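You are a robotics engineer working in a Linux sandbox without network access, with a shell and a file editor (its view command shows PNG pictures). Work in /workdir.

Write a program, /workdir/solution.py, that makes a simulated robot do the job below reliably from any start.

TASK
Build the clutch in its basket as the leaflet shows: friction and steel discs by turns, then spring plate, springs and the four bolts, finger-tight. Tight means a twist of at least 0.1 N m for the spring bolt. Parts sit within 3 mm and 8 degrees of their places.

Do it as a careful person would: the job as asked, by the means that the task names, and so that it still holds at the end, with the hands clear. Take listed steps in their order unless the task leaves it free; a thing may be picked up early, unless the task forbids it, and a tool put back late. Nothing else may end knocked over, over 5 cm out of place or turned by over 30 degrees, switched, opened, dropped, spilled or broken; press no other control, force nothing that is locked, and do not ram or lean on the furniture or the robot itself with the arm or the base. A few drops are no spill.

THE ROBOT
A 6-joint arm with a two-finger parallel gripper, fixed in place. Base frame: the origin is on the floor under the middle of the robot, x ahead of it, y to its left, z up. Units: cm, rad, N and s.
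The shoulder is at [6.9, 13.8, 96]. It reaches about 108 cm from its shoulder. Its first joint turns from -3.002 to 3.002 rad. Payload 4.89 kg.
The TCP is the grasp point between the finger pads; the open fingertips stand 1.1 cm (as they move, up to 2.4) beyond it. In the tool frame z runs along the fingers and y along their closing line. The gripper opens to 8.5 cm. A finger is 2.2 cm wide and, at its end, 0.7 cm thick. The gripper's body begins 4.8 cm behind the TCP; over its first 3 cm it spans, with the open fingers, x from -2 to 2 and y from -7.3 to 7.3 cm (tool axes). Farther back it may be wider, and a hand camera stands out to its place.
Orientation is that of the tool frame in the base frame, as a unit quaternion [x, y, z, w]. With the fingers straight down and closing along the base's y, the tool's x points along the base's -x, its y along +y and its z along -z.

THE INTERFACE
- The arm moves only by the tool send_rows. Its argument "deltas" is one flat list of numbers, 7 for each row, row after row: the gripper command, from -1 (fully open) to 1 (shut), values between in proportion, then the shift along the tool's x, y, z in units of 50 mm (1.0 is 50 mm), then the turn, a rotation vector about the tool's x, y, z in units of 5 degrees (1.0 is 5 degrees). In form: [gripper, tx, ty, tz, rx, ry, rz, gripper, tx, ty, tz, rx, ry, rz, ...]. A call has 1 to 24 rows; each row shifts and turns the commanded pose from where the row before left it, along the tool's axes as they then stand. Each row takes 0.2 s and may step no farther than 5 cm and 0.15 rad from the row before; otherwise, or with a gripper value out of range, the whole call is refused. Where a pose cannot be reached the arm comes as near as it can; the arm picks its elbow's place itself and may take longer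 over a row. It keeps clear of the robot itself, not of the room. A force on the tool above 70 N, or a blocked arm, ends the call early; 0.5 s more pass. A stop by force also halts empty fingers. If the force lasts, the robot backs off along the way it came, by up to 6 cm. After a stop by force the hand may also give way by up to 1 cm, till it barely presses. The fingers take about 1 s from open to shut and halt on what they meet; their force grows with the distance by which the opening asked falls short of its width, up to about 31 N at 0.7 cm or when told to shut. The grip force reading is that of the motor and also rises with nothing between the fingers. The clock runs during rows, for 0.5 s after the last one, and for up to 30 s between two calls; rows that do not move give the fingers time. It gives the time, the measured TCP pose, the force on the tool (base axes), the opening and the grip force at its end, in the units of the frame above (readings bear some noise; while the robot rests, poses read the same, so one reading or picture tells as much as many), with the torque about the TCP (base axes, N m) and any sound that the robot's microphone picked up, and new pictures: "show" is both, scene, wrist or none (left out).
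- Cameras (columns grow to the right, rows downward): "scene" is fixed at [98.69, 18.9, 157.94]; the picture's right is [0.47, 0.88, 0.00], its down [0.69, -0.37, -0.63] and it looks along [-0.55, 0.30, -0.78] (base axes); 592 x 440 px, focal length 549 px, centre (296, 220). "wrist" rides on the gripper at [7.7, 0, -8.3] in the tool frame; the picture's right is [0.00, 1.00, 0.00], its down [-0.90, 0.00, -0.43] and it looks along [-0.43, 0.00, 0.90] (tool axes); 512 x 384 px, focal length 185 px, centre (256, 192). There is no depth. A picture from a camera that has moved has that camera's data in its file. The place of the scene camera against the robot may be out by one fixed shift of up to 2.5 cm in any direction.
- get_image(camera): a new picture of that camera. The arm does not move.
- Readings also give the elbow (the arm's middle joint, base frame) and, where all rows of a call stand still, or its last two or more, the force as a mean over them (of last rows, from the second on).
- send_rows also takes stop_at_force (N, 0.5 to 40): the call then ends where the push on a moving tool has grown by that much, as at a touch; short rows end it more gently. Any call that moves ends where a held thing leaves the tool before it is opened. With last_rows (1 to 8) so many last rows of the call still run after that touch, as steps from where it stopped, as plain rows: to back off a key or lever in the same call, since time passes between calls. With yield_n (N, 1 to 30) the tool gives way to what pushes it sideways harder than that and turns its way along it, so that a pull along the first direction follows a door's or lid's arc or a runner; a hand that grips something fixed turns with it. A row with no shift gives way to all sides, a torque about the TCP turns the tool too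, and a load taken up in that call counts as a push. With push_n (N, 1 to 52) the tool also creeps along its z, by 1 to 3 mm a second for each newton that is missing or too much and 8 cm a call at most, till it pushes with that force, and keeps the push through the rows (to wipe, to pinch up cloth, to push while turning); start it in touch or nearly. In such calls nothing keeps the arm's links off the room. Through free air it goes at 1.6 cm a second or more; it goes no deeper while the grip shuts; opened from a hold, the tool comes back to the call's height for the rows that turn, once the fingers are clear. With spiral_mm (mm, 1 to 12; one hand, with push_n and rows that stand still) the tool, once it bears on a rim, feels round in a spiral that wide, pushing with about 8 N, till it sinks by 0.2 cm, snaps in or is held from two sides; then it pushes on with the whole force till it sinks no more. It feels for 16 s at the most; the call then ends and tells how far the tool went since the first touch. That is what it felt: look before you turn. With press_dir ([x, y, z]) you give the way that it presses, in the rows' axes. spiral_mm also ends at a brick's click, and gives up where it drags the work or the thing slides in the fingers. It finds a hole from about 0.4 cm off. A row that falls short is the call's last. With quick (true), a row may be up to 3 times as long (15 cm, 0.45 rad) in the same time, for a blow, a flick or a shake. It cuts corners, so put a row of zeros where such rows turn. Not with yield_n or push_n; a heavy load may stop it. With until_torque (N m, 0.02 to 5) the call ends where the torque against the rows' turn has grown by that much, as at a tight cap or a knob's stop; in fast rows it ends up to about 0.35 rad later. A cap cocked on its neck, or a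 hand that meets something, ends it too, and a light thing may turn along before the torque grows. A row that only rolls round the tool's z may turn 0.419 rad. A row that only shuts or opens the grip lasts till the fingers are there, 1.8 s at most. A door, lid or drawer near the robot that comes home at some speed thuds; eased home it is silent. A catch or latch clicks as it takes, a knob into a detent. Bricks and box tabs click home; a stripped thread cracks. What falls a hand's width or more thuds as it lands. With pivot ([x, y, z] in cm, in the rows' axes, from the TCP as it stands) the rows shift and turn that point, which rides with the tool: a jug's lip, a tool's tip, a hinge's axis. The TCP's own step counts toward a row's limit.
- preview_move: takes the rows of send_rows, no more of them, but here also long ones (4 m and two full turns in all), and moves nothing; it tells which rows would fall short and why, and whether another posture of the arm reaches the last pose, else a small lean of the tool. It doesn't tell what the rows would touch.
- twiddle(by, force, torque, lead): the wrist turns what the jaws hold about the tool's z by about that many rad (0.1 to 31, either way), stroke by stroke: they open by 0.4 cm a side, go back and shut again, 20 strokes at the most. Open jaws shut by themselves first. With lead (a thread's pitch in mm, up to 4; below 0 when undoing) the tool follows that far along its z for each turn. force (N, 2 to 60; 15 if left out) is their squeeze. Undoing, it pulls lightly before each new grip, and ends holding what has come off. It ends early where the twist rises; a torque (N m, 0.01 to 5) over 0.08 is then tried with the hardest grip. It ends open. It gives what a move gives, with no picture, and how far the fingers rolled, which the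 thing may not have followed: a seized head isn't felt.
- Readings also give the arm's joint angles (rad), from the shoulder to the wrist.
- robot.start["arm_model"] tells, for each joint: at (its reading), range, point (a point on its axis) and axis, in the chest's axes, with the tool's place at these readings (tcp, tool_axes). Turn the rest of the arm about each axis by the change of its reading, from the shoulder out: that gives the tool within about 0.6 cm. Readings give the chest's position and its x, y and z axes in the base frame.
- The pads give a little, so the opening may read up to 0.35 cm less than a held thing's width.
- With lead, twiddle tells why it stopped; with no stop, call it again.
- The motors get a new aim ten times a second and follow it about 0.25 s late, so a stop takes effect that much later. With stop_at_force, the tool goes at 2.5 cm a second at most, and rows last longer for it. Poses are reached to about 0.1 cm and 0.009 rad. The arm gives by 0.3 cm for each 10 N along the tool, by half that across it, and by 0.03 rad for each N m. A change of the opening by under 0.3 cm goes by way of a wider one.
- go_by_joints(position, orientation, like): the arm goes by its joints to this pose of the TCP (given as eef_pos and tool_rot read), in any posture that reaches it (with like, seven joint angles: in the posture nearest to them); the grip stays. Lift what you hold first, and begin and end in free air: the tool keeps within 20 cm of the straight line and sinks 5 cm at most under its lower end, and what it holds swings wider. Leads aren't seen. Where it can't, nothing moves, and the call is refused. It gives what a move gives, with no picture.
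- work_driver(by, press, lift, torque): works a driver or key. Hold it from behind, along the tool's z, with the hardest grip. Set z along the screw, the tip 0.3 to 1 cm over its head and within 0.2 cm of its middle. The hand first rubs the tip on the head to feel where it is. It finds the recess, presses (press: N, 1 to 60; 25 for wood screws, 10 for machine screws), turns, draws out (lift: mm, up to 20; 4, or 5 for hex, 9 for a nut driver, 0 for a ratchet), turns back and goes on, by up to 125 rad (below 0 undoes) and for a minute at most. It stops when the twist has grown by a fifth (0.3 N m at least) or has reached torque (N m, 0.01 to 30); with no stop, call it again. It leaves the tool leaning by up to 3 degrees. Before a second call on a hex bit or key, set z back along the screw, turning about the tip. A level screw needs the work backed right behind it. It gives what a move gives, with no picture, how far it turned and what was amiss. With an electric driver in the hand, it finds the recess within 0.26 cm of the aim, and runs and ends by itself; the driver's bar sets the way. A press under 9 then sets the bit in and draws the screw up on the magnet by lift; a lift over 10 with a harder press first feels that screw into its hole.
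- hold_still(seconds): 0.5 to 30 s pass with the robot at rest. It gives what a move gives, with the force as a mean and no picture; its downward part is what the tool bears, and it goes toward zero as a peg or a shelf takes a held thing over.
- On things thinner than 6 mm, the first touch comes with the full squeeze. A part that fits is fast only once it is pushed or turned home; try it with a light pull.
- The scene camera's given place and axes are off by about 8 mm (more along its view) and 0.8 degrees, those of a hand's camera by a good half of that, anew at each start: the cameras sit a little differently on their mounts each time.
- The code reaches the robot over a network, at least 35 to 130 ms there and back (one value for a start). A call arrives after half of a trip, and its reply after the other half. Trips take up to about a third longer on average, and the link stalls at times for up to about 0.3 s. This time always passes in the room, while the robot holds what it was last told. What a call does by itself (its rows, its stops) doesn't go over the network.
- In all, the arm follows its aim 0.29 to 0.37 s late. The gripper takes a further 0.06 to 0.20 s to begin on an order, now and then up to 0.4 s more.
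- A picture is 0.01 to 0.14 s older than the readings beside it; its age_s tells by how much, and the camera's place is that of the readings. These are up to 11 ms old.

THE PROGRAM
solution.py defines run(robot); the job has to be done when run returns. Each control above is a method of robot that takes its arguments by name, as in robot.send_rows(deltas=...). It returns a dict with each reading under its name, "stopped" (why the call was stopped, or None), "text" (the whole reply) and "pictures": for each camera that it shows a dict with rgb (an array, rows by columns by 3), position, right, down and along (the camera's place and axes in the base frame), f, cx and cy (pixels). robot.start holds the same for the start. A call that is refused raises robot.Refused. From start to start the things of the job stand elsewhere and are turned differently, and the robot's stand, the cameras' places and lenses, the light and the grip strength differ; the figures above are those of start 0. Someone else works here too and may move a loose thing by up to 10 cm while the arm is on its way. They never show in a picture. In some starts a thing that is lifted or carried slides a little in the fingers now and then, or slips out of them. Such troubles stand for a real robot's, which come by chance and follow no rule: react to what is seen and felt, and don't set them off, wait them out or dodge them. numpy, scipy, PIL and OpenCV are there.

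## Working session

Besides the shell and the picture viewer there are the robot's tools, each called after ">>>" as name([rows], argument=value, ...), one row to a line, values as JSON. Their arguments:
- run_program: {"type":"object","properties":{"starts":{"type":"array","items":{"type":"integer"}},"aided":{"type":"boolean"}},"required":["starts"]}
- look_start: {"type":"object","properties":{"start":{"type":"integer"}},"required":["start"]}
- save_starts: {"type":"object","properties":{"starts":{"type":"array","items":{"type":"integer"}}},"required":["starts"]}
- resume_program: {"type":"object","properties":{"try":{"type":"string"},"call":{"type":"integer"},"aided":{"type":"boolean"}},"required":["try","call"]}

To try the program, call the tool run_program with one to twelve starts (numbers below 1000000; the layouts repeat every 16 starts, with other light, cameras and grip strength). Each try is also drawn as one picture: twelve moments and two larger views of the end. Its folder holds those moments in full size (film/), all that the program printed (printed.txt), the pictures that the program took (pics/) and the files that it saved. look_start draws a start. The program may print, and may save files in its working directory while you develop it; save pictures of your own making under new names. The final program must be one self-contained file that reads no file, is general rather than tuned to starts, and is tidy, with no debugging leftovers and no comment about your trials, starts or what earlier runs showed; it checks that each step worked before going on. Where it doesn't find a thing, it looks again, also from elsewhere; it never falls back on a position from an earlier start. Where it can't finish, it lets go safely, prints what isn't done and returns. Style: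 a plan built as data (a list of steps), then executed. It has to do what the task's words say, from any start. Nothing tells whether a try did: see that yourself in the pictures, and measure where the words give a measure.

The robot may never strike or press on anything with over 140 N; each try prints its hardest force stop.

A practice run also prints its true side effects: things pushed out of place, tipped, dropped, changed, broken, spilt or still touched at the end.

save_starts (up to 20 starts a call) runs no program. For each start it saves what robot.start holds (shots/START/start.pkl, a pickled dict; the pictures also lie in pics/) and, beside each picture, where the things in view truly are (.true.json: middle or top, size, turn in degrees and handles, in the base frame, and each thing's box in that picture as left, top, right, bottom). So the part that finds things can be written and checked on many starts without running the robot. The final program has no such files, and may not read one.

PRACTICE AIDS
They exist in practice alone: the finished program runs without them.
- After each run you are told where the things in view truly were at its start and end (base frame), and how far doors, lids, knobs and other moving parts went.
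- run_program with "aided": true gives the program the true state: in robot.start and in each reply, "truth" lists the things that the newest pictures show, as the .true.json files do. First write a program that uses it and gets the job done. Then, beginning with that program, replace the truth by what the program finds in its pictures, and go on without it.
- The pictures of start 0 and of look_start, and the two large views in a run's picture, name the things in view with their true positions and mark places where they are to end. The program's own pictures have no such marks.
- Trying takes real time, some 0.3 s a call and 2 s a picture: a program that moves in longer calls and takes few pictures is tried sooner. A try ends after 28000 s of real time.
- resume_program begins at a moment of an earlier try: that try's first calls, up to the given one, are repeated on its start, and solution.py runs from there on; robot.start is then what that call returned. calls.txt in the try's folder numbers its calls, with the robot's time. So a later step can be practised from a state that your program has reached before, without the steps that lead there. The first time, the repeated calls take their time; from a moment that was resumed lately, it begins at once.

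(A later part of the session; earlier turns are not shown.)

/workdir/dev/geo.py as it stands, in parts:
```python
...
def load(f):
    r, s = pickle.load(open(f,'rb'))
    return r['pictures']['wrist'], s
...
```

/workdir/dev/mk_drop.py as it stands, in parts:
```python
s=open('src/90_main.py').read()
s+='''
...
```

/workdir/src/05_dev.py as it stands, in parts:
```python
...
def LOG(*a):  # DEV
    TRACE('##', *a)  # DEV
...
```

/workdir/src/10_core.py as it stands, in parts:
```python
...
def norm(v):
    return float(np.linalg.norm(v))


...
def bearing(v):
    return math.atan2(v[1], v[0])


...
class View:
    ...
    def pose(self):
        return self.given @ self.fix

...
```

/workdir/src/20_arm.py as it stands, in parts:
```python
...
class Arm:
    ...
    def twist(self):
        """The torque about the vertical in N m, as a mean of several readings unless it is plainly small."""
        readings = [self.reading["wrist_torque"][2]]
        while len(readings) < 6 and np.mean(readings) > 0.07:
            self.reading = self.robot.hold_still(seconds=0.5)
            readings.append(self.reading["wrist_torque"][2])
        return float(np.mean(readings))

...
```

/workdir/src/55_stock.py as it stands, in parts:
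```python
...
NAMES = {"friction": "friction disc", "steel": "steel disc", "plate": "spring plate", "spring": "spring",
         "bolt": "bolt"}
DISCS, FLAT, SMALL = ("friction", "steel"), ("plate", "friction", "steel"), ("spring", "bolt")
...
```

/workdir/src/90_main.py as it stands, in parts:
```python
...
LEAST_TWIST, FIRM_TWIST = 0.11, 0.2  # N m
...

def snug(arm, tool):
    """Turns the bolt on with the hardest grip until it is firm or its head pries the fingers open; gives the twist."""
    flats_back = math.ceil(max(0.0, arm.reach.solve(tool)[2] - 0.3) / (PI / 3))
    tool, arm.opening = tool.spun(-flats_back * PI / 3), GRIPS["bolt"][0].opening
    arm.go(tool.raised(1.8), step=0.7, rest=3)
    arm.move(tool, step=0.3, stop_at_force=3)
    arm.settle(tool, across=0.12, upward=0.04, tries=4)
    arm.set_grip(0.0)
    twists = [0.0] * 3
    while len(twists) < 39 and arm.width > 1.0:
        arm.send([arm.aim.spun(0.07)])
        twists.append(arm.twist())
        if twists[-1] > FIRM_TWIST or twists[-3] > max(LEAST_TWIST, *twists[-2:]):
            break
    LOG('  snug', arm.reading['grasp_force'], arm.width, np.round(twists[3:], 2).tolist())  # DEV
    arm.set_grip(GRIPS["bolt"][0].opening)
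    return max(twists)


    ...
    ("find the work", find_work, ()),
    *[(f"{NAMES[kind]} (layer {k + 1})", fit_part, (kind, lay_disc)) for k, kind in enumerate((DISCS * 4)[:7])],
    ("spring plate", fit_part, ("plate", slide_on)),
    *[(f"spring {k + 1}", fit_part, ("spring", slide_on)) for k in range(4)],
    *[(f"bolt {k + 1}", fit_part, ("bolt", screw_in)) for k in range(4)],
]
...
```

```bash
cd /workdir && cat src/70_plan.py src/80_job.py
```

```text
# ---------------------------------------------------------------- choosing grips and places

class Grip:
    """A way to hold a part: the tool's pose in the part's frame. Only a `true` grip is fit for the basket."""

    def __init__(self, point, axes, width, beyond, cost=0.0, true=False, play=0.7, squeeze=OPEN, slack=0.27):
        self.pose = Pose(point + axes[:, 2] * (beyond - tip_reach(width)), axes)
        self.width, self.opening, self.squeeze, self.slack = width, width + play, squeeze, slack
        self.cost, self.true = cost, true


def disc_grips(kind):
    """Across the ring, at a tab or between tabs or teeth, so that the fingers can pass between the posts."""
    holds = [(0.0, 4.45, 1.42)] if kind == "steel" else [(0.0, 4.97, 1.95), (PI / 6, 4.57, 1.22)]
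    stances = [(0, 0.55, 0.0), (0, 0.35, 1.5), (0, 0.02, 5.0), (-0.35, 0.35, 0.0), (0.35, 0.35, 0.0)]
    for (angle, radius, width), (lean, depth, cost), skew, side in itertools.product(
            holds, stances, (0, -0.06, 0.06, -0.12, 0.12), (-1, 1)):
        yield Grip(radius * heading(angle + skew) - THICKNESS[kind] * UP,
                   fingers_down(angle + skew + side * PI / 2, lean), width, depth,
                   cost + 10 * abs(skew), not lean, 0.7, 0.6 if depth > 0.1 else 0.3)


def plate_grips():
    """By the knob; leaning fingers reach farther."""
    for yaw, lean in itertools.product(np.arange(4) * PI / 8, (0, -0.25, 0.25, -0.5, 0.5, -0.75, 0.75, -0.95, 0.95)):
        axes = fingers_down(yaw, lean)
        point = (0.3 + 1.1 * abs(math.sin(lean))) * UP + 0.7 * axes[:, 2] * [1, 1, 0]
        yield Grip(point, axes, 2.2, 0.0, abs(lean), not yaw and not lean, 1.0)


def side_grips(height, width, pitches):
    """Across a round part, with the fingers pointing along its axis or at an angle to it."""
    for pitch, yaw, aside, beyond in itertools.product(pitches, (0, PI), (0, -0.55, 0.55), (0.55, 0.3)):
        axes = turn([0, pitch, 0]) @ fingers_down(yaw)
        yield Grip(height * UP + aside * axes[:, 0], axes, width, beyond, abs(aside) + 3 * (0.55 - beyond))


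def end_grips(middle, length):
    """From end to end of a lying part."""
    for yaw, aside in itertools.product((0, PI), (0, -0.55, 0.55)):
        axes = turn([PI / 2, 0, 0]) @ fingers_down(yaw)
        yield Grip(middle * UP + aside * axes[:, 0], axes, length, 0.3, 3.0 + abs(aside), play=0.6)


def spring_grips():
    for height, aside in itertools.product((0.0, 0.5), (0.0, -0.45, 0.45)):
        yield Grip(np.array([aside, 0, height]), fingers_down(0), 1.65, 0.0, 2 * (height + abs(aside)), True, 0.9)
    yield from side_grips(0.15, 1.65, -np.radians([20, 35, 45, 55, 70, 90]))
    yield from end_grips(0.0, 2.5)


def bolt_grips():
    yield Grip(0.35 * UP, fingers_down(0), 1.33, 0.0, 0.0, True, 0.8)
    yield from side_grips(0.1, 1.9, -np.radians([15, 30, 45, 60, 75, 90, 105, 120, 135, 150, 180]))
    yield from end_grips(-0.05, 2.3)


def rough_grips(part):
    """From any side, on as much of a small part as can be reached; the part may turn as the fingers shut."""
    points = np.vstack([radius * RIM + z * UP for _, radius, bottom, top in SHAPES[part.kind]
                        for z in np.linspace(bottom, top, 6)])
    for yaw, lean, aside, depth in itertools.product(
            np.arange(24) * PI / 12, (0, -0.3, 0.3, -0.6, 0.6), (0, -0.5, 0.5, -1, 1, -1.5, 1.5), (0.8, 0.6)):
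        axes = part.pose.R.T @ fingers_down(yaw, lean)
        x, y, z = (points @ axes).T
        between = np.abs(x - aside) < 1.1
        if between.any() and np.ptp(x[between]) > 0.55:
            tips = z[between].min() + depth * min(np.ptp(z[between]), 1.7)
            y = y[between & (z < tips + 0.2)]
            yield Grip(axes @ [aside, (y.max() + y.min()) / 2, tips], axes, np.ptp(y), 0.0,
                       3 * abs(aside) + 2 * np.ptp(y) - 5 * depth + 4, play=0.5, slack=np.ptp(y) - 0.2)


GRIPS = {"friction": list(disc_grips("friction")), "steel": list(disc_grips("steel")), "plate": list(plate_grips()),
         "spring": list(spring_grips()), "bolt": list(bolt_grips())}


def symmetries(part):
    """The poses that are the same to this part."""
    if part.kind not in SMALL:
        return [part.pose.spun(angle) for angle in np.arange(0, 2 * PI - 0.01, PITCH[part.kind])]
    axes = [part.pose.axis] + [-part.pose.axis] * (part.kind == "spring" and part.pose.tilt > 1.0)
    poses = [level(part.pose.p, bearing(axis)).pitched(math.acos(np.clip(axis[2], -1, 1))) for axis in axes]
    return [pose.spun(angle) for pose in poses for angle in np.arange(24) * PI / 12]


class Goal:
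    """Where a part may be let go. The cost stands for the work that is still to do from there."""

    def __init__(self, pose, cost, use):
        self.pose, self.cost, self.use = pose, cost, use


def lowest(kind, pose):
    """How far a part's lowest point lies below its origin."""
    return -min((rim @ pose.R.T)[:, 2].min() for rim in rims(kind))


def basket_goals(scene, kind):
    """The next place in the basket, at a height where the hand must still be clear."""
    if kind in SMALL:
        post = next(p for p in scene.frame(POSTS) if not scene.fitted_at(kind, p))
        place, step = level(post + (POST_TOP + {"spring": -1.25, "bolt": 0.8}[kind]) * UP, scene.frame.yaw), PI / 12
    else:
        place, step = scene.frame.raised(WALL_TOP + (0.3 if kind == "plate" else 1.45)), PITCH[kind]
    return [Goal(place.spun(angle), 0.0, "basket") for angle in np.arange(0, 2 * PI - 0.01, step)]


def free_spots(arm, scene, part, spots, room):
    """The spots that no other part is near and that the hand can reach from straight above, nearest first."""
    others = [solid for other in scene.loose if other is not part for solid in other.solids()]
    footprint = np.vstack([np.zeros((1, 3))] + [share * room * RIM for share in (0.4, 0.7, 1.0)])
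    column = np.vstack([footprint + z * UP for z in np.arange(-1, 3.1, 0.4)])
    spots = [spot for spot in spots if all(solid.gaps(spot.p + column).min() > 0.3 for solid in others)
             and arm.reach.solve(Pose(spot.p + 6 * UP, fingers_down(0)))[0] > 6]
    return sorted(spots, key=lambda spot: norm(spot.p - part.pose.p) + norm(spot.p - scene.frame.p))


# How a small part may be put down: its tilt, and the cost of bringing it upright from there.
ATTITUDES = {"spring": [(0, 10), (-0.2, 11), (0.2, 11), (PI / 2, 25)],
             "bolt": [(0.95, 20), (2.0, 30), (2.25, 31), (0, 35)]}


def rest_goals(arm, scene, part):
    """Places to put a part down, to get it out of the way or to take it again in a better grip."""
    kind, goals = part.kind, []
    if kind not in SMALL:
        for rank, slot in enumerate(free_spots(arm, scene, part, scene.slots(), 6.0)):
            if norm(slot.p - part.pose.p) > 2:
                goals += [Goal(slot.raised(THICKNESS[kind]).spun(angle), 10 + 0.3 * rank, "rest")
                          for angle in np.arange(12) * PI / 6]
        return goals
    yaws = np.arange(12) * PI / 6
    if kind == "bolt":
        for rank, hole in enumerate(free_spots(arm, scene, part, scene.holes(), 1.2)[:2]):
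            goals += [Goal(hole.raised(0.65).spun(yaw), 10 + 0.3 * rank, "hole") for yaw in yaws]
    for rank, spot in enumerate(free_spots(arm, scene, part, scene.clearings(), 3.0)[:5]):
        for (tilt, cost), yaw in itertools.product(ATTITUDES[kind], yaws):
            pose = spot.spun(yaw).pitched(tilt)
            goals.append(Goal(pose.raised(lowest(kind, pose)), cost + 0.1 * rank, "rest"))
    return goals


def dump_goals(arm, scene, part):
    """Clear spots where a small part can be left tilted just as it is."""
    poses = [Pose(spot.p, turn(yaw * UP) @ part.pose.R) for yaw in np.arange(8) * PI / 4
             for spot in free_spots(arm, scene, part, scene.clearings(), 3.0)[:5]]
    return [Goal(pose.raised(lowest(part.kind, pose) + 0.2), 36, "rest") for pose in poses]


def lying_on(scene, part):
    """The loose parts that a lift of this one would disturb."""
    points = part.pose(part.points())
    swept = np.vstack([points + rise * UP for rise in np.arange(0.3, 3.0, 0.25)])
    return [other for other in scene.loose if other is not part and norm(other.pose.p - part.pose.p) < 13
            and (other.kind in SMALL or part.kind not in SMALL or other.pose.p[2] > part.pose.p[2])
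            and not (part.kind == "plate" and other.kind in DISCS and other.pose.p[2] < part.pose.p[2])
            and (part.kind not in SMALL or other.kind not in SMALL)
            and min(solid.gaps(swept).min() for solid in other.solids()) < (0.1 if part.kind not in SMALL else -0.1)]


class Move:
    """One part's way from where it lies (`start`, one of its symmetries) to a goal, in one grip."""

    def __init__(self, part, start, grip, goal, cost, blockers):
        self.part, self.start, self.grip, self.goal, self.cost, self.blockers = part, start, grip, goal, cost, blockers

    @property
    def tool(self):
        return self.start @ self.grip.pose


class Planner:
    """Weighs grips and goals for one part by the room and the reach that they leave the hand."""

    def __init__(self, arm, scene, part):
        self.arm, self.scene, self.part = arm, scene, part
        self.fixed = scene.fixtures() + scene.fence()
        self.others = [other for other in scene.loose if other is not part]

    def awkwardness(self, tool):
        lean = math.acos(np.clip(-tool.axis[2], -1, 1))
        if lean > 1.15 or abs(tool.R[2, 1]) > 0.55:
            return math.inf
        cost = lean ** 2 + 4 * tool.R[2, 1] ** 2 + 0.25 * (1 + tool.R[:, 0] @ self.scene.frame.R[:, 1])
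        for miss in self.scene.misses:
            turned = np.r_[tool.axis - miss.axis, np.cross(tool.R[:, 1], miss.R[:, 1])]
            apart = np.r_[(tool.p - miss.p) / 0.6, turned / 0.3]
            cost += 8 * math.exp(-apart @ apart)
        return cost

    def hindrance(self, tool, opening):
        """What the hand's room costs at a pose, and the loose parts that are in its way."""
        if not (self.arm.reach.allows(tool) and self.arm.reach.allows(tool.raised(2.5), 0.0)):
            return math.inf, []
        points, radii = self.arm.body(tool, opening)
        gap, cost = crowding(points, radii, self.fixed)
        if gap < -0.01:
            return math.inf, []
        cost, blockers = cost + 2 * max(0.0, 1 - self.arm.reach.solve(tool)[0] / 5), []
        for other in self.others:
            if np.linalg.norm(points - other.pose.p, axis=1).min() < 15:
                gap, more = crowding(points, radii, other.solids())
                if gap < (-0.2 if other.kind in SMALL else 0.0):
                    blockers.append(other)
                cost += 16 - 10 * max(gap, -1) if other in blockers else 2 * more
        return cost, blockers

    def cheapest(self, options, opening, bound=math.inf):
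        """Of (cost, tool pose, item), the item that is best in all, as (cost, item, blockers)."""
        best = bound, None, []
        rated = [(cost + self.awkwardness(tool), tool, item) for cost, tool, item in options]
        for base, tool, item in sorted(rated, key=lambda option: option[0]):
            if base >= best[0]:
                break
            cost, blockers = self.hindrance(tool, opening)
            if base + cost < best[0]:
                best = base + cost, item, blockers
        return best

    def move(self, goals):
        """The cheapest way to one of the goals, or else just out of a tight spot; None if there is neither."""
        part = self.part
        best = self.weigh(GRIPS[part.kind], symmetries(part), goals, None)
        if part.kind in SMALL and (not best or best.cost > 36):
            best = self.weigh(rough_grips(part), [part.pose], dump_goals(self.arm, self.scene, part), best)
        return best

    def weigh(self, grips, starts, goals, best):
        for grip in sorted(grips, key=lambda g: g.cost + 10 * (not g.true)):
            bound = (best.cost if best else math.inf) - grip.cost
            usable = [goal for goal in goals if goal.cost < bound and (grip.true or goal.use != "basket")]
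            if not usable:
                continue
            picks = [(0.0, start @ grip.pose, start) for start in starts]
            pick, start, blockers = self.cheapest(picks, grip.opening, bound - min(goal.cost for goal in usable))
            if start:
                places = [(goal.cost, goal.pose @ grip.pose, goal) for goal in usable]
                place, goal, more = self.cheapest(places, grip.opening, bound - pick)
                if goal:
                    blockers = lying_on(self.scene, self.part) + blockers + more
                    best = Move(self.part, start, grip, goal, grip.cost + pick + place, blockers)
        return best


# ---------------------------------------------------------------- handling parts

SAFE_HEIGHT = 10.3

# Where the hand camera looks when parts are sought again: x, y and yaw in the scene's frame.
ROUNDS = [[(-30, -2, -0.5), (-20, -16, 0.3), (-6, -4, -1.3), (-4, -20, -0.4), (10, -20, 0.5), (5, -4, 1.3),
           (22, -14, 0.6), (27, -3, -0.4)],
          [(33, -14, -0.6), (24, 0, 0.7), (14, -22, -0.8), (4, -10, 0.0), (0, 3, 1.5), (-9, -20, 0.9),
           (-8, 0, -1.5), (-22, 0, 0.6), (-32, -14, -0.3)]]


class Job:
    """The arm, the scene and the move under way; `held` is the held part's pose in the tool frame."""

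    def __init__(self, robot):
        self.arm = Arm(robot)
        self.scene = self.move = self.held = None
        self.stale = False  # whether things may lie elsewhere than the scene says
        self.rounds = self.most_seen = self.plate_lifts = 0

    # ---- getting about and looking

    def travel(self, goal, **options):
        """Goes to a pose, crossing the bench with everything above the tallest part."""
        arm, hanging = self.arm, tip_reach(0)
        for pose in [arm.aim] + arm.line(arm.aim, goal, 1000)[::-3]:
            points, radii = arm.body(pose, max(arm.width, arm.opening))
            hanging = max(hanging, pose.p[2] - (points[:, 2] - radii).min())
            if self.held:
                load = pose @ self.held
                hanging = max(hanging, pose.p[2] - load.p[2] + lowest(self.move.part.kind, load))
        height = max([self.scene.z + SAFE_HEIGHT] + [part.top() + 1.3 for part in self.scene.loose])
        arm.go(*arm.route(goal, height + hanging), **options)

    def look(self, goal):
        self.travel(goal, rest=2, show="wrist")
        return self.arm.picture()

    def look_at(self, point, yaw, aside=0.0, heights=(8.5, 10.5, 13.0)):
        """A picture of a point, from the lowest of the heights that leaves the hand room."""
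        arm, solids = self.arm, self.scene.solids() + self.scene.fence()
        for height in heights:
            goal = arm.viewpoint(point, self.scene.z + height, yaw, aside=aside)
            if crowding(*arm.body(goal, arm.opening), solids)[0] > 1.8:
                break
        return self.look(goal)

    def search(self):
        """Looks the bench over again, each time from other places, and once more if a part has gone missing."""
        scene, views = self.scene, []
        self.arm.opening = OPEN
        for _ in ROUNDS:
            shift = 2.5 * heading(2.4 * self.rounds)
            views += [self.look_at(scene.frame(shift + [x, y, 1]), scene.frame.yaw - PI / 2 + yaw, heights=[14.0])
                      for x, y, yaw in ROUNDS[self.rounds % len(ROUNDS)]]
            self.rounds += 1
            take_stock(scene, views)
            LOG('search', self.arm.reading['time'], {k: sum(p.kind == k for p in scene.loose) for k in STOCK}, [(p.kind, scene.frame.inv()(p.pose.p).round(1), round(math.degrees(p.pose.tilt))) for p in scene.strays()])  # DEV
            if len(scene.loose + scene.fitted) >= self.most_seen:
                break
        self.stale, self.most_seen = False, max(self.most_seen, len(scene.loose + scene.fitted))

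    def above(self, move):
        """The gripping pose, raised until the fingers are over the part and its neighbours."""
        part, tool = move.part, move.tool
        top = max(part.top() + 0.8, self.scene.z + 5.0)
        return self.arm.within_reach(tool.raised(top - tool(finger_points(2.0))[:, 2].min()))

    def inspect(self, move):
        """Looks closely at the part from two or three sides and updates its pose."""
        part, tool = move.part, move.tool
        self.arm.opening = move.grip.opening
        yaw, upright = bearing(tool.R[:, 0]), tool.axis[2] < -0.95
        side = math.copysign(0.6, (part.pose.p - self.arm.aim.p) @ tool.R[:, 1])
        sights = [(0, side)] + [(0, -side)] * (part.kind in SMALL or not upright) + [(1.3, side)] * (not upright)
        views = [self.look_at(part.pose.p, yaw + angle, aside) for angle, aside in sights]
        if upright:
            views.append(self.look(self.above(move)))
        pose, seen = refit(self.scene, views, part)
        if not seen:
            self.stale = True
            raise Trouble(f"the {NAMES[part.kind]} is not where it was")
        part.pose = pose

    # ---- choosing what to take

    def choose(self, parts, kind):
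        """The best move of one of the parts: to a clear basket if it is of this kind, else out of the way."""
        arm, scene, moves = self.arm, self.scene, []

        def handiness(part):
            return len(lying_on(scene, part)), part.pose.tilt > 0.3, norm(part.pose.p - scene.frame.p)

        for part in sorted(parts, key=handiness):
            due = part.kind == kind and all(stray is part for stray in scene.strays())
            goals = rest_goals(arm, scene, part) + (basket_goals(scene, kind) if due else [])
            move = Planner(arm, scene, part).move(goals)
            if move and move.cost < 5 and not move.blockers:
                return move
            moves += [move] if move else []
        return min(moves, key=lambda move: move.cost + 16 * len(move.blockers), default=None)

    def next_move(self, kind):
        """Plans, looks at the part in question and plans again with what was seen."""
        scene = self.scene
        if self.stale or not scene.loose_of(kind):
            self.search()
        parts, inspected, wedged = scene.strays() or scene.loose_of(kind), [], []
        if not parts and kind in DISCS and self.plate_lifts < 3:
            # A disc may lie hidden under the plate.
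            parts, self.plate_lifts = scene.loose_of("plate"), self.plate_lifts + 1
        for _ in range(10):
            move = self.choose(parts, kind)
            if not move:
                break
            LOG('plan', self.arm.reading['time'], move.part.kind, scene.frame.inv()(move.part.pose.p).round(1), move.goal.use, round(move.cost, 1), 'w', move.grip.width, 'lean', round(math.degrees(math.acos(min(1, -move.tool.axis[2])))), round(math.degrees(math.acos(min(1, -(move.goal.pose @ move.grip.pose).axis[2])))), 'tilt', round(math.degrees(move.goal.pose.tilt)), [b.kind for b in move.blockers])  # DEV
            blockers = [part for part in move.blockers if part not in wedged]
            if blockers:
                # Small parts that are in each other's way are nudged apart by the fingers.
                parts, wedged = blockers, wedged + [move.part] * (move.part.kind in SMALL)
            elif move.part in inspected:
                return move
            else:
                self.inspect(move)
                parts, inspected = [move.part], inspected + [move.part]
        self.stale = True
        raise Trouble(f"no {NAMES[kind]} can be taken")

    # ---- taking, carrying and letting go

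    def widest_opening(self, move):
        """The fingers open wider than the grip needs where that brings them no nearer to anything else."""
        openings, solids = move.grip.opening + np.array([0.0, 0.4, 0.8]), self.scene.solids(move.part)
        gaps = np.array([crowding(*self.arm.body(move.tool, opening), solids)[0] for opening in openings])
        return float(openings[gaps > min(0.3, gaps[0] - 0.03)].max())

    def take(self, move):
        """Grips the part and lifts it."""
        arm, grip, tool, over = self.arm, move.grip, move.tool, self.above(move)
        arm.opening = self.widest_opening(move)
        self.travel(over, rest=2)
        arm.settle(over, across=0.1, upward=0.3, tries=3)
        stopped = arm.move(tool.moved(arm.aim.p - over.p), step=0.45, stop_at_force=4)
        if stopped and arm.pose.p[2] > tool.p[2] + 0.3:
            self.scene.misses.append(tool)
            raise Trouble(f"the fingers met something above the {NAMES[move.part.kind]}")
        arm.settle(tool, across=0.2, upward=0.08, tries=2)
        arm.set_grip(grip.width - grip.squeeze)
        LOG('  took', (arm.pose.p - tool.p).round(2), arm.width)  # DEV
        self.move = move
        self.check_hold()
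        self.held = arm.pose.inv() @ move.start
        self.held.p[1] = grip.pose.inv().p[1]
        self.scene.loose.remove(move.part)
        arm.go(arm.within_reach(arm.aim.raised(2.0)), step=0.7)

    def holds(self):
        return abs(self.arm.width - self.move.grip.width) < self.move.grip.slack

    def check_hold(self):
        if not self.holds():
            raise Trouble(f"the {NAMES[self.move.part.kind]} is not held as it should be")

    def measure_hold(self, view):
        """Finds how the part really sits in the fingers, where it may have slid."""
        self.check_hold()
        kind, pose = self.move.part.kind, view.tool @ self.held
        if kind in SMALL:
            blots = blots_of(self.scene, [view], Part(kind, pose), in_hand=True)
            blots[0].free = cv2.erode(blots[0].free, np.ones((3, 5), np.uint8))
            fitted, share = fit_blots(blots, pose, (0.1, 1e-5, 1e-5, 1e-5, 1e-5, 1e-5), axes=view.tool.R)
            fitted = fitted if share > 0.25 else pose
        else:
            fitted, share = fit_flat([view], kind, pose, (0.08, 0.08, 0.05, 0.02, 0.02), known=True)
            if share < 0.7:
                loose = fit_flat([view], kind, pose, (0.5, 0.5, 0.3, 0.15, 0.15))
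                fitted, share = loose if loose[1] > share + 0.1 else (fitted, share)
                fitted = fitted.spun(-round(wrap(fitted.yaw - pose.yaw) / PITCH[kind]) * PITCH[kind])
            if share < 0.35:
                raise Trouble(f"the {NAMES[kind]} has shifted in the fingers")
        change = pose.inv() @ fitted  # DEV
        LOG('  in hand', change.p.round(2), np.degrees(rotvec_of(change.R)).round(1), round(share, 2), self.arm.width)  # DEV
        self.held = view.tool.inv() @ fitted

    def poise(self, pose, rise):
        """Brings the held part to a pose, measuring it again on the way down from `rise` above."""
        arm = self.arm
        self.measure_hold(self.look(arm.within_reach(pose.raised(rise) @ self.held.inv())))
        tools = [pose.raised(more) @ self.held.inv() for more in (0.0, 0.25, 0.5)]
        tool = next((t for t in tools if crowding(*arm.body(t, arm.width), self.scene.fixtures())[0] > 0.1), None)
        if not tool or not arm.reach.allows(tool, 0.2):
            raise Trouble(f"the {NAMES[self.move.part.kind]} sits askew in the fingers")
        arm.go(tool, step=1.2, rest=2)
        arm.settle(tool, self.held.p, upward=0.2)

    def height_over(self, z):
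        return self.arm.pose(self.held.p)[2] - z

    def lower(self, z, force=4.0):
        """Lowers the held part until it touches or its origin is at z."""
        self.arm.move(self.arm.aim.raised(-self.height_over(z)), step=0.25, stop_at_force=force)

    def feel_in(self, z, force, slack=0.3):
        """Lowers the held part to z, feeling for the way where it meets a rim; tells whether it got there."""
        self.lower(z - 0.2)
        for spiral in ({}, {"spiral_mm": 3}, {}, {"spiral_mm": 5}, {}):
            LOG('  lowered', round(self.height_over(z), 2), self.arm.reading['force'])  # DEV
            if self.height_over(z) < slack:
                break
            self.check_hold()
            self.arm.press(force, **spiral)
            LOG('  press', spiral, [l for l in self.arm.reading['text'].splitlines() if 'first touch' in l])  # DEV
        return self.height_over(z) < slack + 0.08

    def release(self):
        """Opens the fingers and lifts them clear; gives the part's pose as it was let go."""
        arm, pose = self.arm, self.arm.pose @ self.held
        self.check_hold()
        self.held = None
        arm.set_grip(arm.width + 0.65)
        arm.go(arm.within_reach(arm.aim.raised(3.0)), step=1.0)
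        return pose

    def put_down(self, goal):
        """Leaves the held part at a goal outside the basket."""
        scene, kind = self.scene, self.move.part.kind
        if goal.use == "hole":
            self.poise(goal.pose.raised(0.9), 2.0)
            self.feel_in(goal.pose.p[2], 4, 0.25)
        else:
            self.poise(goal.pose.raised(0.6), 3.0)
            self.lower(goal.pose.p[2] - 0.3, 3.0)
        pose = self.release()
        scene.loose.append(Part(kind, at_rest(scene, kind, pose.raised(-0.65 * (goal.use == "hole")))))
        self.stale |= kind == "plate" and sum(part.kind in DISCS for part in scene.loose + scene.fitted) < 7

    def fetch(self, kind):
        """Ends with a part of this kind in a grip that is fit for the basket; gives its goal there."""
        for _ in range(8):
            SAVE(self)  # DEV
            self.take(self.next_move(kind))
            if self.move.goal.use == "basket":
                return self.move.goal.pose
            self.put_down(self.move.goal)
        raise Trouble(f"no {NAMES[kind]} could be brought into a good grip")

    def free_hand(self):
        """Sets down what is still held, opens the fingers and rises clear of the work."""
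        arm, scene = self.arm, self.scene
        if not scene:
            return
        if self.held and self.holds():
            part = Part(self.move.part.kind, arm.pose @ self.held)
            goals = rest_goals(arm, scene, part) + (dump_goals(arm, scene, part) if part.kind in SMALL else [])
            tools = [(goal.cost, goal.pose @ self.held.inv()) for goal in goals if goal.use == "rest"]
            planner = Planner(arm, scene, part)
            tool = planner.cheapest([(cost, t, t) for cost, t in tools], arm.width + 0.7)[1] or self.move.tool
            self.travel(arm.within_reach(tool.raised(4)))
            arm.move(tool.raised(-0.5), step=0.4, stop_at_force=3)
        self.stale |= self.held is not None
        self.held = None
        if arm.opening < arm.width + 0.1 or arm.opening < 1.0:
            arm.set_grip(max(arm.width + 0.7, 2.0))
        arm.move(arm.within_reach(arm.aim.raised(2.0)), step=0.7)
        arm.move(arm.within_reach(arm.aim.at_height(max(arm.aim.p[2], scene.z + SAFE_HEIGHT + 3))), step=2.5)

    def withdraw(self):
        self.free_hand()
        self.arm.opening = OPEN
        self.arm.go(self.arm.within_reach(self.arm.aim.raised(10.0)))
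```

```bash
cd /workdir && cat dev/build.py dev/ed.py dev/f.sh dev/t_tight.py; python3 dev/t_tight.py 036; python3 dev/t_tight.py 034; ls runs | tail -30
```

```text
"""build.py [main] [--resume run time] [--final]"""
import sys,glob,re
a=sys.argv[1:]
main=a[0] if a and not a[0].startswith('--') else None
fs=sorted(glob.glob('/workdir/src/*.py'))
if main: fs=[f for f in fs if '/9' not in f]+[main]
s=''.join(open(f).read() for f in fs)
if '--resume' in a:
    run,t=a[a.index('--resume')+1:][:2]; run=glob.glob('/workdir/runs/'+run+'*')[0]
    f=min(glob.glob(run+'/state_*.pkl'),key=lambda f:abs(float(f[-11:-4])-float(t))); t=float(f[-11:-4])
    s=s.replace('RESUME = None','RESUME = '+repr(open(f,'rb').read()))
    calls=[l.split() for l in open(run+'/calls.txt')]; c=min(calls,key=lambda c:abs(float(c[1])-t))
    print('resume',run.split('/')[-1],'call',c[0],c[1],'state',t)
if '--final' in a:
    s=''.join(l for l in s.splitlines(True) if not l.rstrip().endswith('# DEV'))
open('/workdir/solution.py','w').write(s); compile(s,'solution.py','exec'); print(len(s.splitlines()),'lines')
def sub(f,a,b,n=1):
    f='/workdir/src/'+f; s=open(f).read(); assert s.count(a)>=1,(f,a); open(f,'w').write(s.replace(a,b,n))
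f () 
{ 
    grep "^##" runs/$1*/trace.txt | cut -c4- | grep -vE "^  (free)" | awk -v a=$2 -v b=$3 '/^plan|^search/{t=$2} t>=a && t<=b {printf "%s%s", (/^  / ? " |" : "\n"), $0}' | sed 's/  */ /g;s/the tool went since the first touch//g;s/spiral_mm/sp/g;s/ lean 0 0 tilt 0 \[\]//;s/the twist at the wrist rose to the torque asked for/TQ/g;s/ None//g;s/twiddle/tw/g' | cut -c1-${4:-600}
}
import glob,sys
for f in sorted(sum((glob.glob('runs/'+p+'*/trace.txt') for p in sys.argv[1:]),[])):
    out=[];tw=[]
    for l in open(f):
        w=l.split()
        if w[:2]==['##','twiddle']: tw.append(l)
        if w[:2]==['##','snug']: g=float(w[2]); n=l.count(',')+1; wd=float(w[3])
        if w[:2]==['##','tight'] and tw:
            ang=sum(float(t.split(']')[1].split()[0]) for t in tw); 
            out.append(f"{float(w[2])/g*1000:4.1f} h{float(w[3]):5.2f} a{ang:4.1f} n{n:2d} {'T' if 'rose' in tw[-1] else 's' if 'slip' in tw[-1] else '-'}"); tw=[]
    if out: print(f[5:16],int(g),' | '.join(out))
036_start88 22  7.0 h 0.15 a37.8 n 3 T |  7.1 h 0.16 a40.0 n 7 - |  4.6 h 0.04 a40.0 n36 - |  5.2 h 0.01 a33.3 n34 T |  7.7 h 0.17 a40.0 n 7 -
036_start89 32  7.7 h 0.07 a37.9 n 1 T |  7.2 h 0.08 a38.0 n 1 T |  8.1 h-0.01 a37.0 n 2 T |  6.8 h 0.10 a37.9 n 1 T
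036_start90 37  7.7 h 0.13 a38.3 n 1 T |  6.2 h 0.12 a38.2 n 1 T |  7.2 h 0.01 a37.0 n 2 T |  6.7 h 0.15 a37.0 n 1 T
036_start91 42  7.7 h 0.11 a37.8 n 1 T |  6.5 h 0.09 a38.0 n 1 T |  4.2 h-0.03 a38.0 n 6 T |  7.9 h 0.11 a37.7 n 1 T
036_start92 27  7.9 h 0.07 a41.6 n 1 T |  4.4 h 0.06 a36.9 n 3 T |  6.8 h-0.06 a37.0 n 3 T |  6.5 h 0.04 a39.0 n15 T
036_start93 22  7.3 h 0.08 a40.0 n 5 - |  7.0 h 0.09 a40.0 n14 - |  4.5 h-0.08 a38.0 n36 T |  5.3 h-0.06 a 6.3 n14 T |  7.1 h 0.09 a40.0 n 9 -
036_start94 33  7.5 h 0.13 a40.0 n 1 - |  6.4 h 0.14 a37.7 n 1 T |  4.2 h 0.01 a37.0 n17 T |  7.3 h 0.15 a40.0 n 2 -
036_start95 42  7.3 h 0.14 a37.9 n 1 T |  6.7 h 0.15 a37.0 n 1 T |  4.4 h 0.01 a38.2 n 6 T |  6.6 h 0.13 a38.2 n 1 T
034_start80 22  6.6 h 0.12 a37.8 n 3 T |  6.4 h 0.13 a40.0 n 8 - |  5.9 h 0.05 a40.0 n12 - |  7.2 h 0.11 a40.0 n13 -
034_start81 41  6.3 h 0.05 a38.0 n 1 T |  6.0 h 0.06 a37.7 n 1 T |  7.2 h-0.08 a36.8 n 2 T |  7.2 h 0.06 a37.8 n 1 T
034_start82 37  6.6 h 0.15 a38.0 n 1 T |  7.3 h 0.12 a37.7 n 1 T |  7.0 h 0.04 a36.8 n 2 T |  6.6 h 0.13 a37.7 n 1 T
034_start83 31  7.0 h 0.08 a40.0 n 1 - |  7.1 h 0.09 a37.5 n 1 T |  5.1 h-0.05 a38.4 n 4 T |  7.3 h 0.08 a38.7 n 1 T
034_start84 37  8.4 h 0.11 a37.9 n 1 T |  7.9 h 0.12 a39.1 n 1 T |  4.2 h-0.01 a38.0 n 9 T |  6.8 h 0.12 a38.2 n 1 T
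034_start85 24  6.3 h 0.05 a39.3 n 3 T |  6.4 h 0.06 a37.8 n 3 T |  4.4 h-0.06 a37.2 n16 s |  7.6 h 0.09 a40.0 n 5 -
034_start86 33  6.9 h 0.12 a39.0 n 1 T |  7.2 h 0.14 a40.0 n 8 - |  7.1 h 0.03 a36.8 n 2 T |  6.6 h 0.17 a38.0 n 1 T
034_start87 38  6.5 h 0.14 a38.0 n 1 T |  5.6 h 0.14 a38.4 n 1 T |  4.3 h 0.04 a38.0 n 5 T |  6.8 h 0.14 a38.0 n 1 T
031_start75
032_start66
032_start67
032_start71
032_start72
032_start73
032_start74
033_start71
033_start72
033_start74
033_start76
033_start77
033_start79
034_start80
034_start81
034_start82
034_start83
034_start84
034_start85
034_start86
034_start87
035_start85
036_start88
036_start89
036_start90
036_start91
036_start92
036_start93
036_start94
036_start95
```

```bash
cd /workdir && cat dev/main_tq2.py | head -80; ls shots | head; python3 - <<'E'
import json,glob
f=sorted(glob.glob('shots/*/pics/*.true.json'))+sorted(glob.glob('shots/*/*.true.json'))
print(f[:2])
if f:
    d=json.load(open(f[0])); print(json.dumps(d)[:1500])
E
grep -h "snug" runs/036_start88/trace.txt runs/036_start93/trace.txt runs/036_start94/trace.txt runs/034_start84/trace.txt
```

```text
# ---------------------------------------------------------------- the steps

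BOLT_PITCH_MM, THREAD_START, THREAD_ANGLE = 1.1, 0.72, 40.0
LEAST_TWIST, FIRM_TWIST = 0.115, 0.2  # N m


def find_work(job):
    job.scene, views = survey(job.arm)
    take_stock(job.scene, views)
    LOG('stock', {k: sum(p.kind == k for p in job.scene.loose) for k in STOCK})  # DEV


def next_seat(scene, kind):
    """The next part of this kind as it is to sit in the basket."""
    pose = basket_goals(scene, kind)[0].pose
    stack = scene.z + FLOOR + sum(THICKNESS.get(part.kind, 0) for part in scene.fitted)
    return Part(kind, pose.at_height(scene.z + POST_TOP if kind == "bolt" else stack + lowest(kind, pose)))


def looks_fitted(job, seat):
    """Whether the hand camera sees the plate's outline or another part's colour at its seat."""
    scene, kind = job.scene, seat.kind
    view = job.look_at(seat.pose.p, bearing(job.arm.aim.R[:, 0]), heights=[13.0])
    if kind == "plate":
        pose, share = fit_plate([view], seat.pose, (0.1, 0.1, 0.2, 0.02, 0.02), True, scene.hider(None, seat.pose.p))
        LOG('  looks', round(share, 2), (pose.p - seat.pose.p).round(2))  # DEV
        return share > 0.35 and norm(pose.p - seat.pose.p) < 0.6
    radius, height = {"spring": (0.7, 1.15), "bolt": (0.75, 0.2)}.get(kind, (4.65, 0.0))
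    points = seat.pose(radius * heading(repeated(36, [0])) + height * UP)
    pixels = view.project(points)
    if kind in SMALL:
        share = np.mean(view.sample(tint(view, kind), pixels) > 0)
    else:
        pixels = pixels[view.sees(pixels) & ~scene.hider(None, seat.pose.p)(view, points)]
        brown = np.mean(chroma(view.sample(view.rgb, pixels))[0] > 0.25)
        share = brown if kind == "friction" else 1 - brown
    LOG('  looks', round(share, 2), len(pixels))  # DEV
    return share > 0.6


def press_stack(job, top):
    """Feels for the top of the stack on both sides of the hub and works a hanging disc home."""
    arm, scene, width = job.arm, job.scene, 8.25
    arm.opening = width
    starts = [Pose(scene.frame([0, 0, WALL_TOP + 1.0 + tip_reach(width)]), fingers_down(scene.frame.yaw + k * PI / 2))
              for k in range(4)]
    start = max(filter(arm.reach.allows, starts), key=lambda pose: pose.R[:, 0] @ arm.aim.R[:, 0])
    job.travel(start, rest=2)
    arm.settle(start, across=0.08, upward=0.3, tries=4)
    target = max(top, scene.z + 4.75) + tip_reach(width)
    for wiggle in (0.05, 0.1, 0.15, 0):
        arm.move(arm.aim.at_height(target - 0.2), step=0.3, stop_at_force=4)
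        LOG('  stack', round(arm.pose.p[2] - target, 2))  # DEV
        seated = arm.pose.p[2] < target + 0.22
        if seated or not wiggle:
            break
        arm.press(5, [arm.aim.spun(wiggle * k) for k in (0.5, 1, 0.5, 0, -0.5, -1, -0.5, 0)])
    arm.go(arm.aim.at_height(scene.z + SAFE_HEIGHT + tip_reach(0)), step=2.5)
    return seated


def lay_disc(job, seat):
    """Lowers a disc past the posts until its tabs or teeth are engaged, and lets it sink onto the stack."""
    job.poise(job.fetch(seat.kind), 2.7)
    job.lower(job.scene.z + HUB_TOP, 3.0)
    job.release()


def slide_on(job, seat):
    """Brings the plate or a spring down over the posts."""
    goal = job.fetch(seat.kind)
    job.poise(goal.at_height(job.scene.z + POST_TOP + 0.35 + lowest(seat.kind, goal)), 1.5)
    if not job.feel_in(seat.pose.p[2], 8):
        raise Trouble(f"the {NAMES[seat.kind]} does not slide onto its place")
    job.release()


def screw_in(job, seat):
0
1
10
11
12
13
14
15
2
3
['shots/0/pics/000_scene.true.json', 'shots/0/pics/000_wrist.true.json']
{"time_s": 0.0, "things": [{"name": "friction disc", "centre": [24.8, 49.2, 75.5], "size": [11.9, 10.9, 0.3], "yaw": 0.0, "tilt": 0, "foot_top_z": [75.4, 75.7], "box": [237, 155, 295, 194]}, {"name": "toothed steel disc", "centre": [62.5, 47.8, 75.5], "size": [10.4, 10.2, 0.2], "yaw": 10.0, "tilt": 0, "foot_top_z": [75.4, 75.6], "box": [323, 293, 386, 349]}, {"name": "friction disc", "centre": [10.4, 49.1, 75.5], "size": [11.9, 10.9, 0.3], "yaw": 22.0, "tilt": 0, "foot_top_z": [75.4, 75.7], "box": [211, 115, 264, 151]}, {"name": "toothed steel disc", "centre": [76.8, 48.6, 75.5], "size": [10.4, 10.2, 0.2], "yaw": 24.0, "tilt": 0, "foot_top_z": [75.4, 75.6], "box": [374, 359, 443, 426]}, {"name": "friction disc", "centre": [24.7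, 63.6, 75.5], "size": [11.9, 10.9, 0.3], "yaw": 44.0, "tilt": 0, "foot_top_z": [75.4, 75.7], "box": [299, 132, 354, 171]}, {"name": "toothed steel disc", "centre": [61.6, 62.1, 75.5], "size": [10.4, 10.2, 0.2], "yaw": 38.0, "tilt": 0, "foot_top_z": [75.4, 75.6], "box": [392, 258, 452, 308]}, {"name": "friction disc", "centre": [10.3, 63.5, 75.5], "size": [11.9, 10.9, 0.3], "yaw": 66.0, "tilt": 0, "foot_top_z": [75.4, 75.7], "box": [270, 97, 322, 129]}, {"name": "spring plate", "centre": [72.2, 65.7, 76.4], "size": [10.4, 10.4, 2.1], "yaw": -76.0, "tilt": 9, "foot_top_z": [74.5, 78.4], "box": [445, 297, 511, 350]}, {"name": "clutch spring", "centre": [28.8, 47.8, 76.9], "size": [1.7, 1.6, 2.5], "yaw": 132.0, "tilt": 0, "foot_top_z": [75.7, 78.2], "box":
##   snug 22.2 1.37 [0.16, 0.12, 0.11]
##   snug 21.4 1.32 [-0.04, -0.08, -0.01, 0.07, 0.15, 0.14, 0.1]
##   snug 21.5 1.34 [0.07, 0.07, 0.06, 0.04, 0.02, 0.01, -0.02, -0.02, -0.02, -0.07, -0.05, 0.08, 0.1, 0.07, 0.09, 0.07, 0.06, 0.07, 0.06, 0.04, 0.01, 0.04, 0.03, 0.0, -0.02, -0.06, 0.04, 0.07, 0.09, 0.09, 0.1, 0.08, 0.06, 0.06, 0.07, 0.02]
##   snug 22.0 1.38 [0.1, 0.11, 0.08, 0.08, 0.07, 0.06, 0.06, 0.05, 0.04, 0.04, -0.01, -0.04, -0.07, 0.02, 0.11, 0.11, 0.1, 0.11, 0.07, 0.07, 0.07, 0.03, 0.02, 0.0, -0.04, -0.06, -0.04, -0.07, -0.04, 0.06, 0.11, 0.12, 0.11, 0.07]
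##   snug 22.2 1.31 [-0.08, -0.07, 0.0, 0.09, 0.17, 0.13, 0.12]
##   snug 23.6 1.33 [-0.04, 0.07, 0.17, 0.13, 0.13]
##   snug 22.8 1.32 [0.08, 0.07, 0.07, 0.06, 0.02, -0.01, 0.0, -0.05, -0.12, 0.05, 0.15, 0.16, 0.14, 0.1]
##   snug 22.7 1.36 [0.08, 0.09, 0.09, 0.07, 0.07, 0.06, 0.06, 0.06, 0.04, 0.04, -0.01, 0.0, -0.04, -0.02, -0.06, 0.07, 0.1, 0.08, 0.08, 0.07, 0.07, 0.07, 0.07, 0.06, 0.04, 0.0, -0.02, -0.01, -0.07, -0.03, -0.02, 0.07, 0.1, 0.09, 0.09, 0.07]
##   snug 22.9 1.32 [0.06, 0.07, 0.07, 0.04, 0.07, 0.02, 0.0, 0.0, -0.05, -0.04, 0.07, 0.12, 0.12, 0.1]
##   snug 22.9 1.32 [0.02, 0.0, -0.05, -0.08, -0.06, 0.08, 0.16, 0.14, 0.12]
##   snug 32.6 1.31 [0.24]
##   snug 33.1 1.29 [0.21]
##   snug 32.9 1.28 [0.1, 0.1, 0.09, 0.09, 0.06, 0.06, 0.06, -0.01, 0.02, -0.03, -0.02, -0.08, -0.03, 0.08, 0.14, 0.13, 0.12]
##   snug 33.1 1.24 [0.15, 0.24]
##   snug 37.6 1.24 [0.32]
##   snug 38.2 1.27 [0.3]
##   snug 38.0 1.33 [0.08, 0.08, 0.12, 0.13, 0.15, 0.15, 0.16, 0.15, 0.14]
##   snug 37.9 1.3 [0.26]
```

```bash
cd /workdir && python3 - <<'E'
s=open('src/90_main.py').read()
s=s.replace('''    *[(f"{NAMES[kind]} (layer {k + 1})", fit_part, (kind, lay_disc)) for k, kind in enumerate((DISCS * 4)[:7])],
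    ("spring plate", fit_part, ("plate", slide_on)),
    *[(f"spring {k + 1}", fit_part, ("spring", slide_on)) for k in range(4)],
''','')
s=s.replace('''def snug(arm, tool):''','''def truth_near(arm):
    r = arm.robot.get_image(camera="wrist")
    t = r.get("truth"); t = t.get("things") if isinstance(t, dict) and "things" in t else t
    if isinstance(t, dict): t = sum((v["things"] if isinstance(v, dict) else v for v in t.values()), [])
    t = [x for x in t if "bolt" in x["name"] and "holder" not in x["name"]]
    return min(t, key=lambda x: norm(np.array(x.get("centre", x.get("top"))) - arm.pose.p)) if t else None


def snug(arm, tool):''')
s=s.replace('''        twists.append(arm.twist())
        if twists[-1] > FIRM_TWIST or twists[-3] > max(LEAST_TWIST, *twists[-2:]):
            break
''','''        first = arm.reading['wrist_torque']
        twists.append(arm.twist())
        LOG('  step', len(twists), round(math.degrees(bearing(arm.pose.R[:, 0])), 1), arm.pose.p.round(2), arm.width, first, round(twists[-1], 3), arm.reading['force'], truth_near(arm) if len(twists) % 6 == 4 else '')
        if len(twists) > 22:
            break
''')
open('dev/main_exp.py','w').write(s)
E
python3 dev/build.py dev/main_exp.py
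```

```text
2153 lines
```

>>> run_program(starts=[88,93], aided=true)

```text
start 88: the program ran to its end; ended at 1137 s after 405 calls; force stops 0; side effects: none; picture: runs/037_start88/film.png
truly, at the start (base frame, cm): friction disc middle [19.5, 48.3, 75.5], turned -2.0 degrees; toothed steel disc middle [58.1, 48.6, 75.5], turned 8.0 degrees; friction disc middle [5.1, 48.7, 75.5], turned 20.0 degrees; toothed steel disc middle [72.5, 48.7, 75.5], turned 22.0 degrees; friction disc middle [19.9, 62.7, 75.5], turned 42.0 degrees; toothed steel disc middle [57.9, 63.0, 75.5], turned 36.0 degrees; friction disc middle [5.5, 63.1, 75.5], turned 64.0 degrees; spring plate middle [75.1, 65.3, 76.4], turned -91.0 degrees; clutch spring middle [24.6, 53.3, 75.8], turned 24.0 degrees; clutch spring middle [33.3, 56.8, 77.2], turned -145.0 degrees; clutch spring middle [40.3, 53.9, 74.8], turned 179.0 degrees; clutch spring middle [51.6, 56.2, 75.8], turned -96.0 degrees; spring bolt middle [32.7, 41.8, 75.8], turned -1.0 degrees; spring bolt middle [37.3, 41.7, 75.8], turned -1.0 degrees; spring bolt middle [41.9, 41.6, 75.8], turned -1.0 degrees; spring bolt middle [46.5, 41.5, 75.8], turned -1.0 degrees
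truly, at the end (base frame, cm): friction disc middle [19.5, 48.3, 75.5], turned -2.0 degrees; toothed steel disc middle [58.1, 48.6, 75.5], turned 8.0 degrees; friction disc middle [5.1, 48.7, 75.5], turned 20.0 degrees; toothed steel disc middle [72.5, 48.7, 75.5], turned 22.0 degrees; friction disc middle [19.9, 62.7, 75.5], turned 42.0 degrees; toothed steel disc middle [57.9, 63.0, 75.5], turned 36.0 degrees; friction disc middle [5.5, 63.1, 75.5], turned 64.0 degrees; spring plate middle [75.1, 65.3, 76.4], turned -91.0 degrees; clutch spring middle [24.6, 53.3, 75.8], turned 24.0 degrees; clutch spring middle [33.3, 56.8, 77.2], turned -145.0 degrees; clutch spring middle [40.3, 53.9, 74.8], turned 179.0 degrees; clutch spring middle [51.6, 56.2, 75.8], turned -96.0 degrees; spring bolt middle [36.2, 61.1, 82.1], turned -31.0 degrees; spring bolt middle [39.9, 64.8, 82.2], turned 28.0 degrees; spring bolt middle [36.2, 64.8, 82.2], turned 5.0 degrees; spring bolt middle [39.9, 61.1, 82.2], turned 1.0 degrees
The clutch is built.

start 93: the program ran to its end; ended at 1098 s after 366 calls; force stops 0; side effects: none; picture: runs/037_start93/film.png
truly, at the start (base frame, cm): friction disc middle [19.2, 56.7, 75.5], turned 2.0 degrees; toothed steel disc middle [56.1, 59.2, 75.5], turned 7.0 degrees; friction disc middle [4.8, 56.2, 75.5], turned 24.0 degrees; toothed steel disc middle [70.5, 59.1, 75.5], turned 21.0 degrees; friction disc middle [18.6, 71.1, 75.5], turned 46.0 degrees; toothed steel disc middle [56.2, 73.6, 75.5], turned 35.0 degrees; friction disc middle [4.2, 70.6, 75.5], turned 68.0 degrees; spring plate middle [68.4, 79.6, 76.4], turned -95.0 degrees; clutch spring middle [28.8, 62.7, 75.2], turned -114.0 degrees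; clutch spring middle [35.7, 57.9, 77.1], turned 0.0 degrees; clutch spring middle [37.4, 63.7, 75.2], turned -22.0 degrees; clutch spring middle [50.5, 64.7, 75.8], turned 68.0 degrees; spring bolt middle [29.7, 48.5, 75.1], turned -5.0 degrees; spring bolt middle [35.7, 52.9, 75.8], turned 0.0 degrees; spring bolt middle [40.3, 52.9, 75.8], turned 0.0 degrees; spring bolt middle [49.4, 48.2, 75.1], turned 172.0 degrees
truly, at the end (base frame, cm): friction disc middle [19.2, 56.7, 75.5], turned 2.0 degrees; toothed steel disc middle [56.1, 59.2, 75.5], turned 7.0 degrees; friction disc middle [4.8, 56.2, 75.5], turned 24.0 degrees; toothed steel disc middle [70.5, 59.1, 75.5], turned 21.0 degrees; friction disc middle [18.6, 71.1, 75.5], turned 46.0 degrees; toothed steel disc middle [56.2, 73.6, 75.5], turned 35.0 degrees; friction disc middle [4.2, 70.6, 75.5], turned 68.0 degrees; spring plate middle [68.4, 79.6, 76.4], turned -95.0 degrees; clutch spring middle [28.8, 62.7, 75.2], turned -114.0 degrees; clutch spring middle [35.7, 57.9, 77.1], turned 0.0 degrees; clutch spring middle [37.4, 63.7, 75.2], turned -22.0 degrees; clutch spring middle [50.5, 64.7, 75.8], turned 68.0 degrees; spring bolt middle [36.2, 71.1, 82.1], turned -7.0 degrees; spring bolt middle [39.9, 74.8, 82.2], turned -3.0 degrees; spring bolt middle [36.2, 74.8, 82.2], turned -5.0 degrees; spring bolt middle [39.9, 71.1, 82.2], turned 173.0 degrees
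The clutch is built.
```

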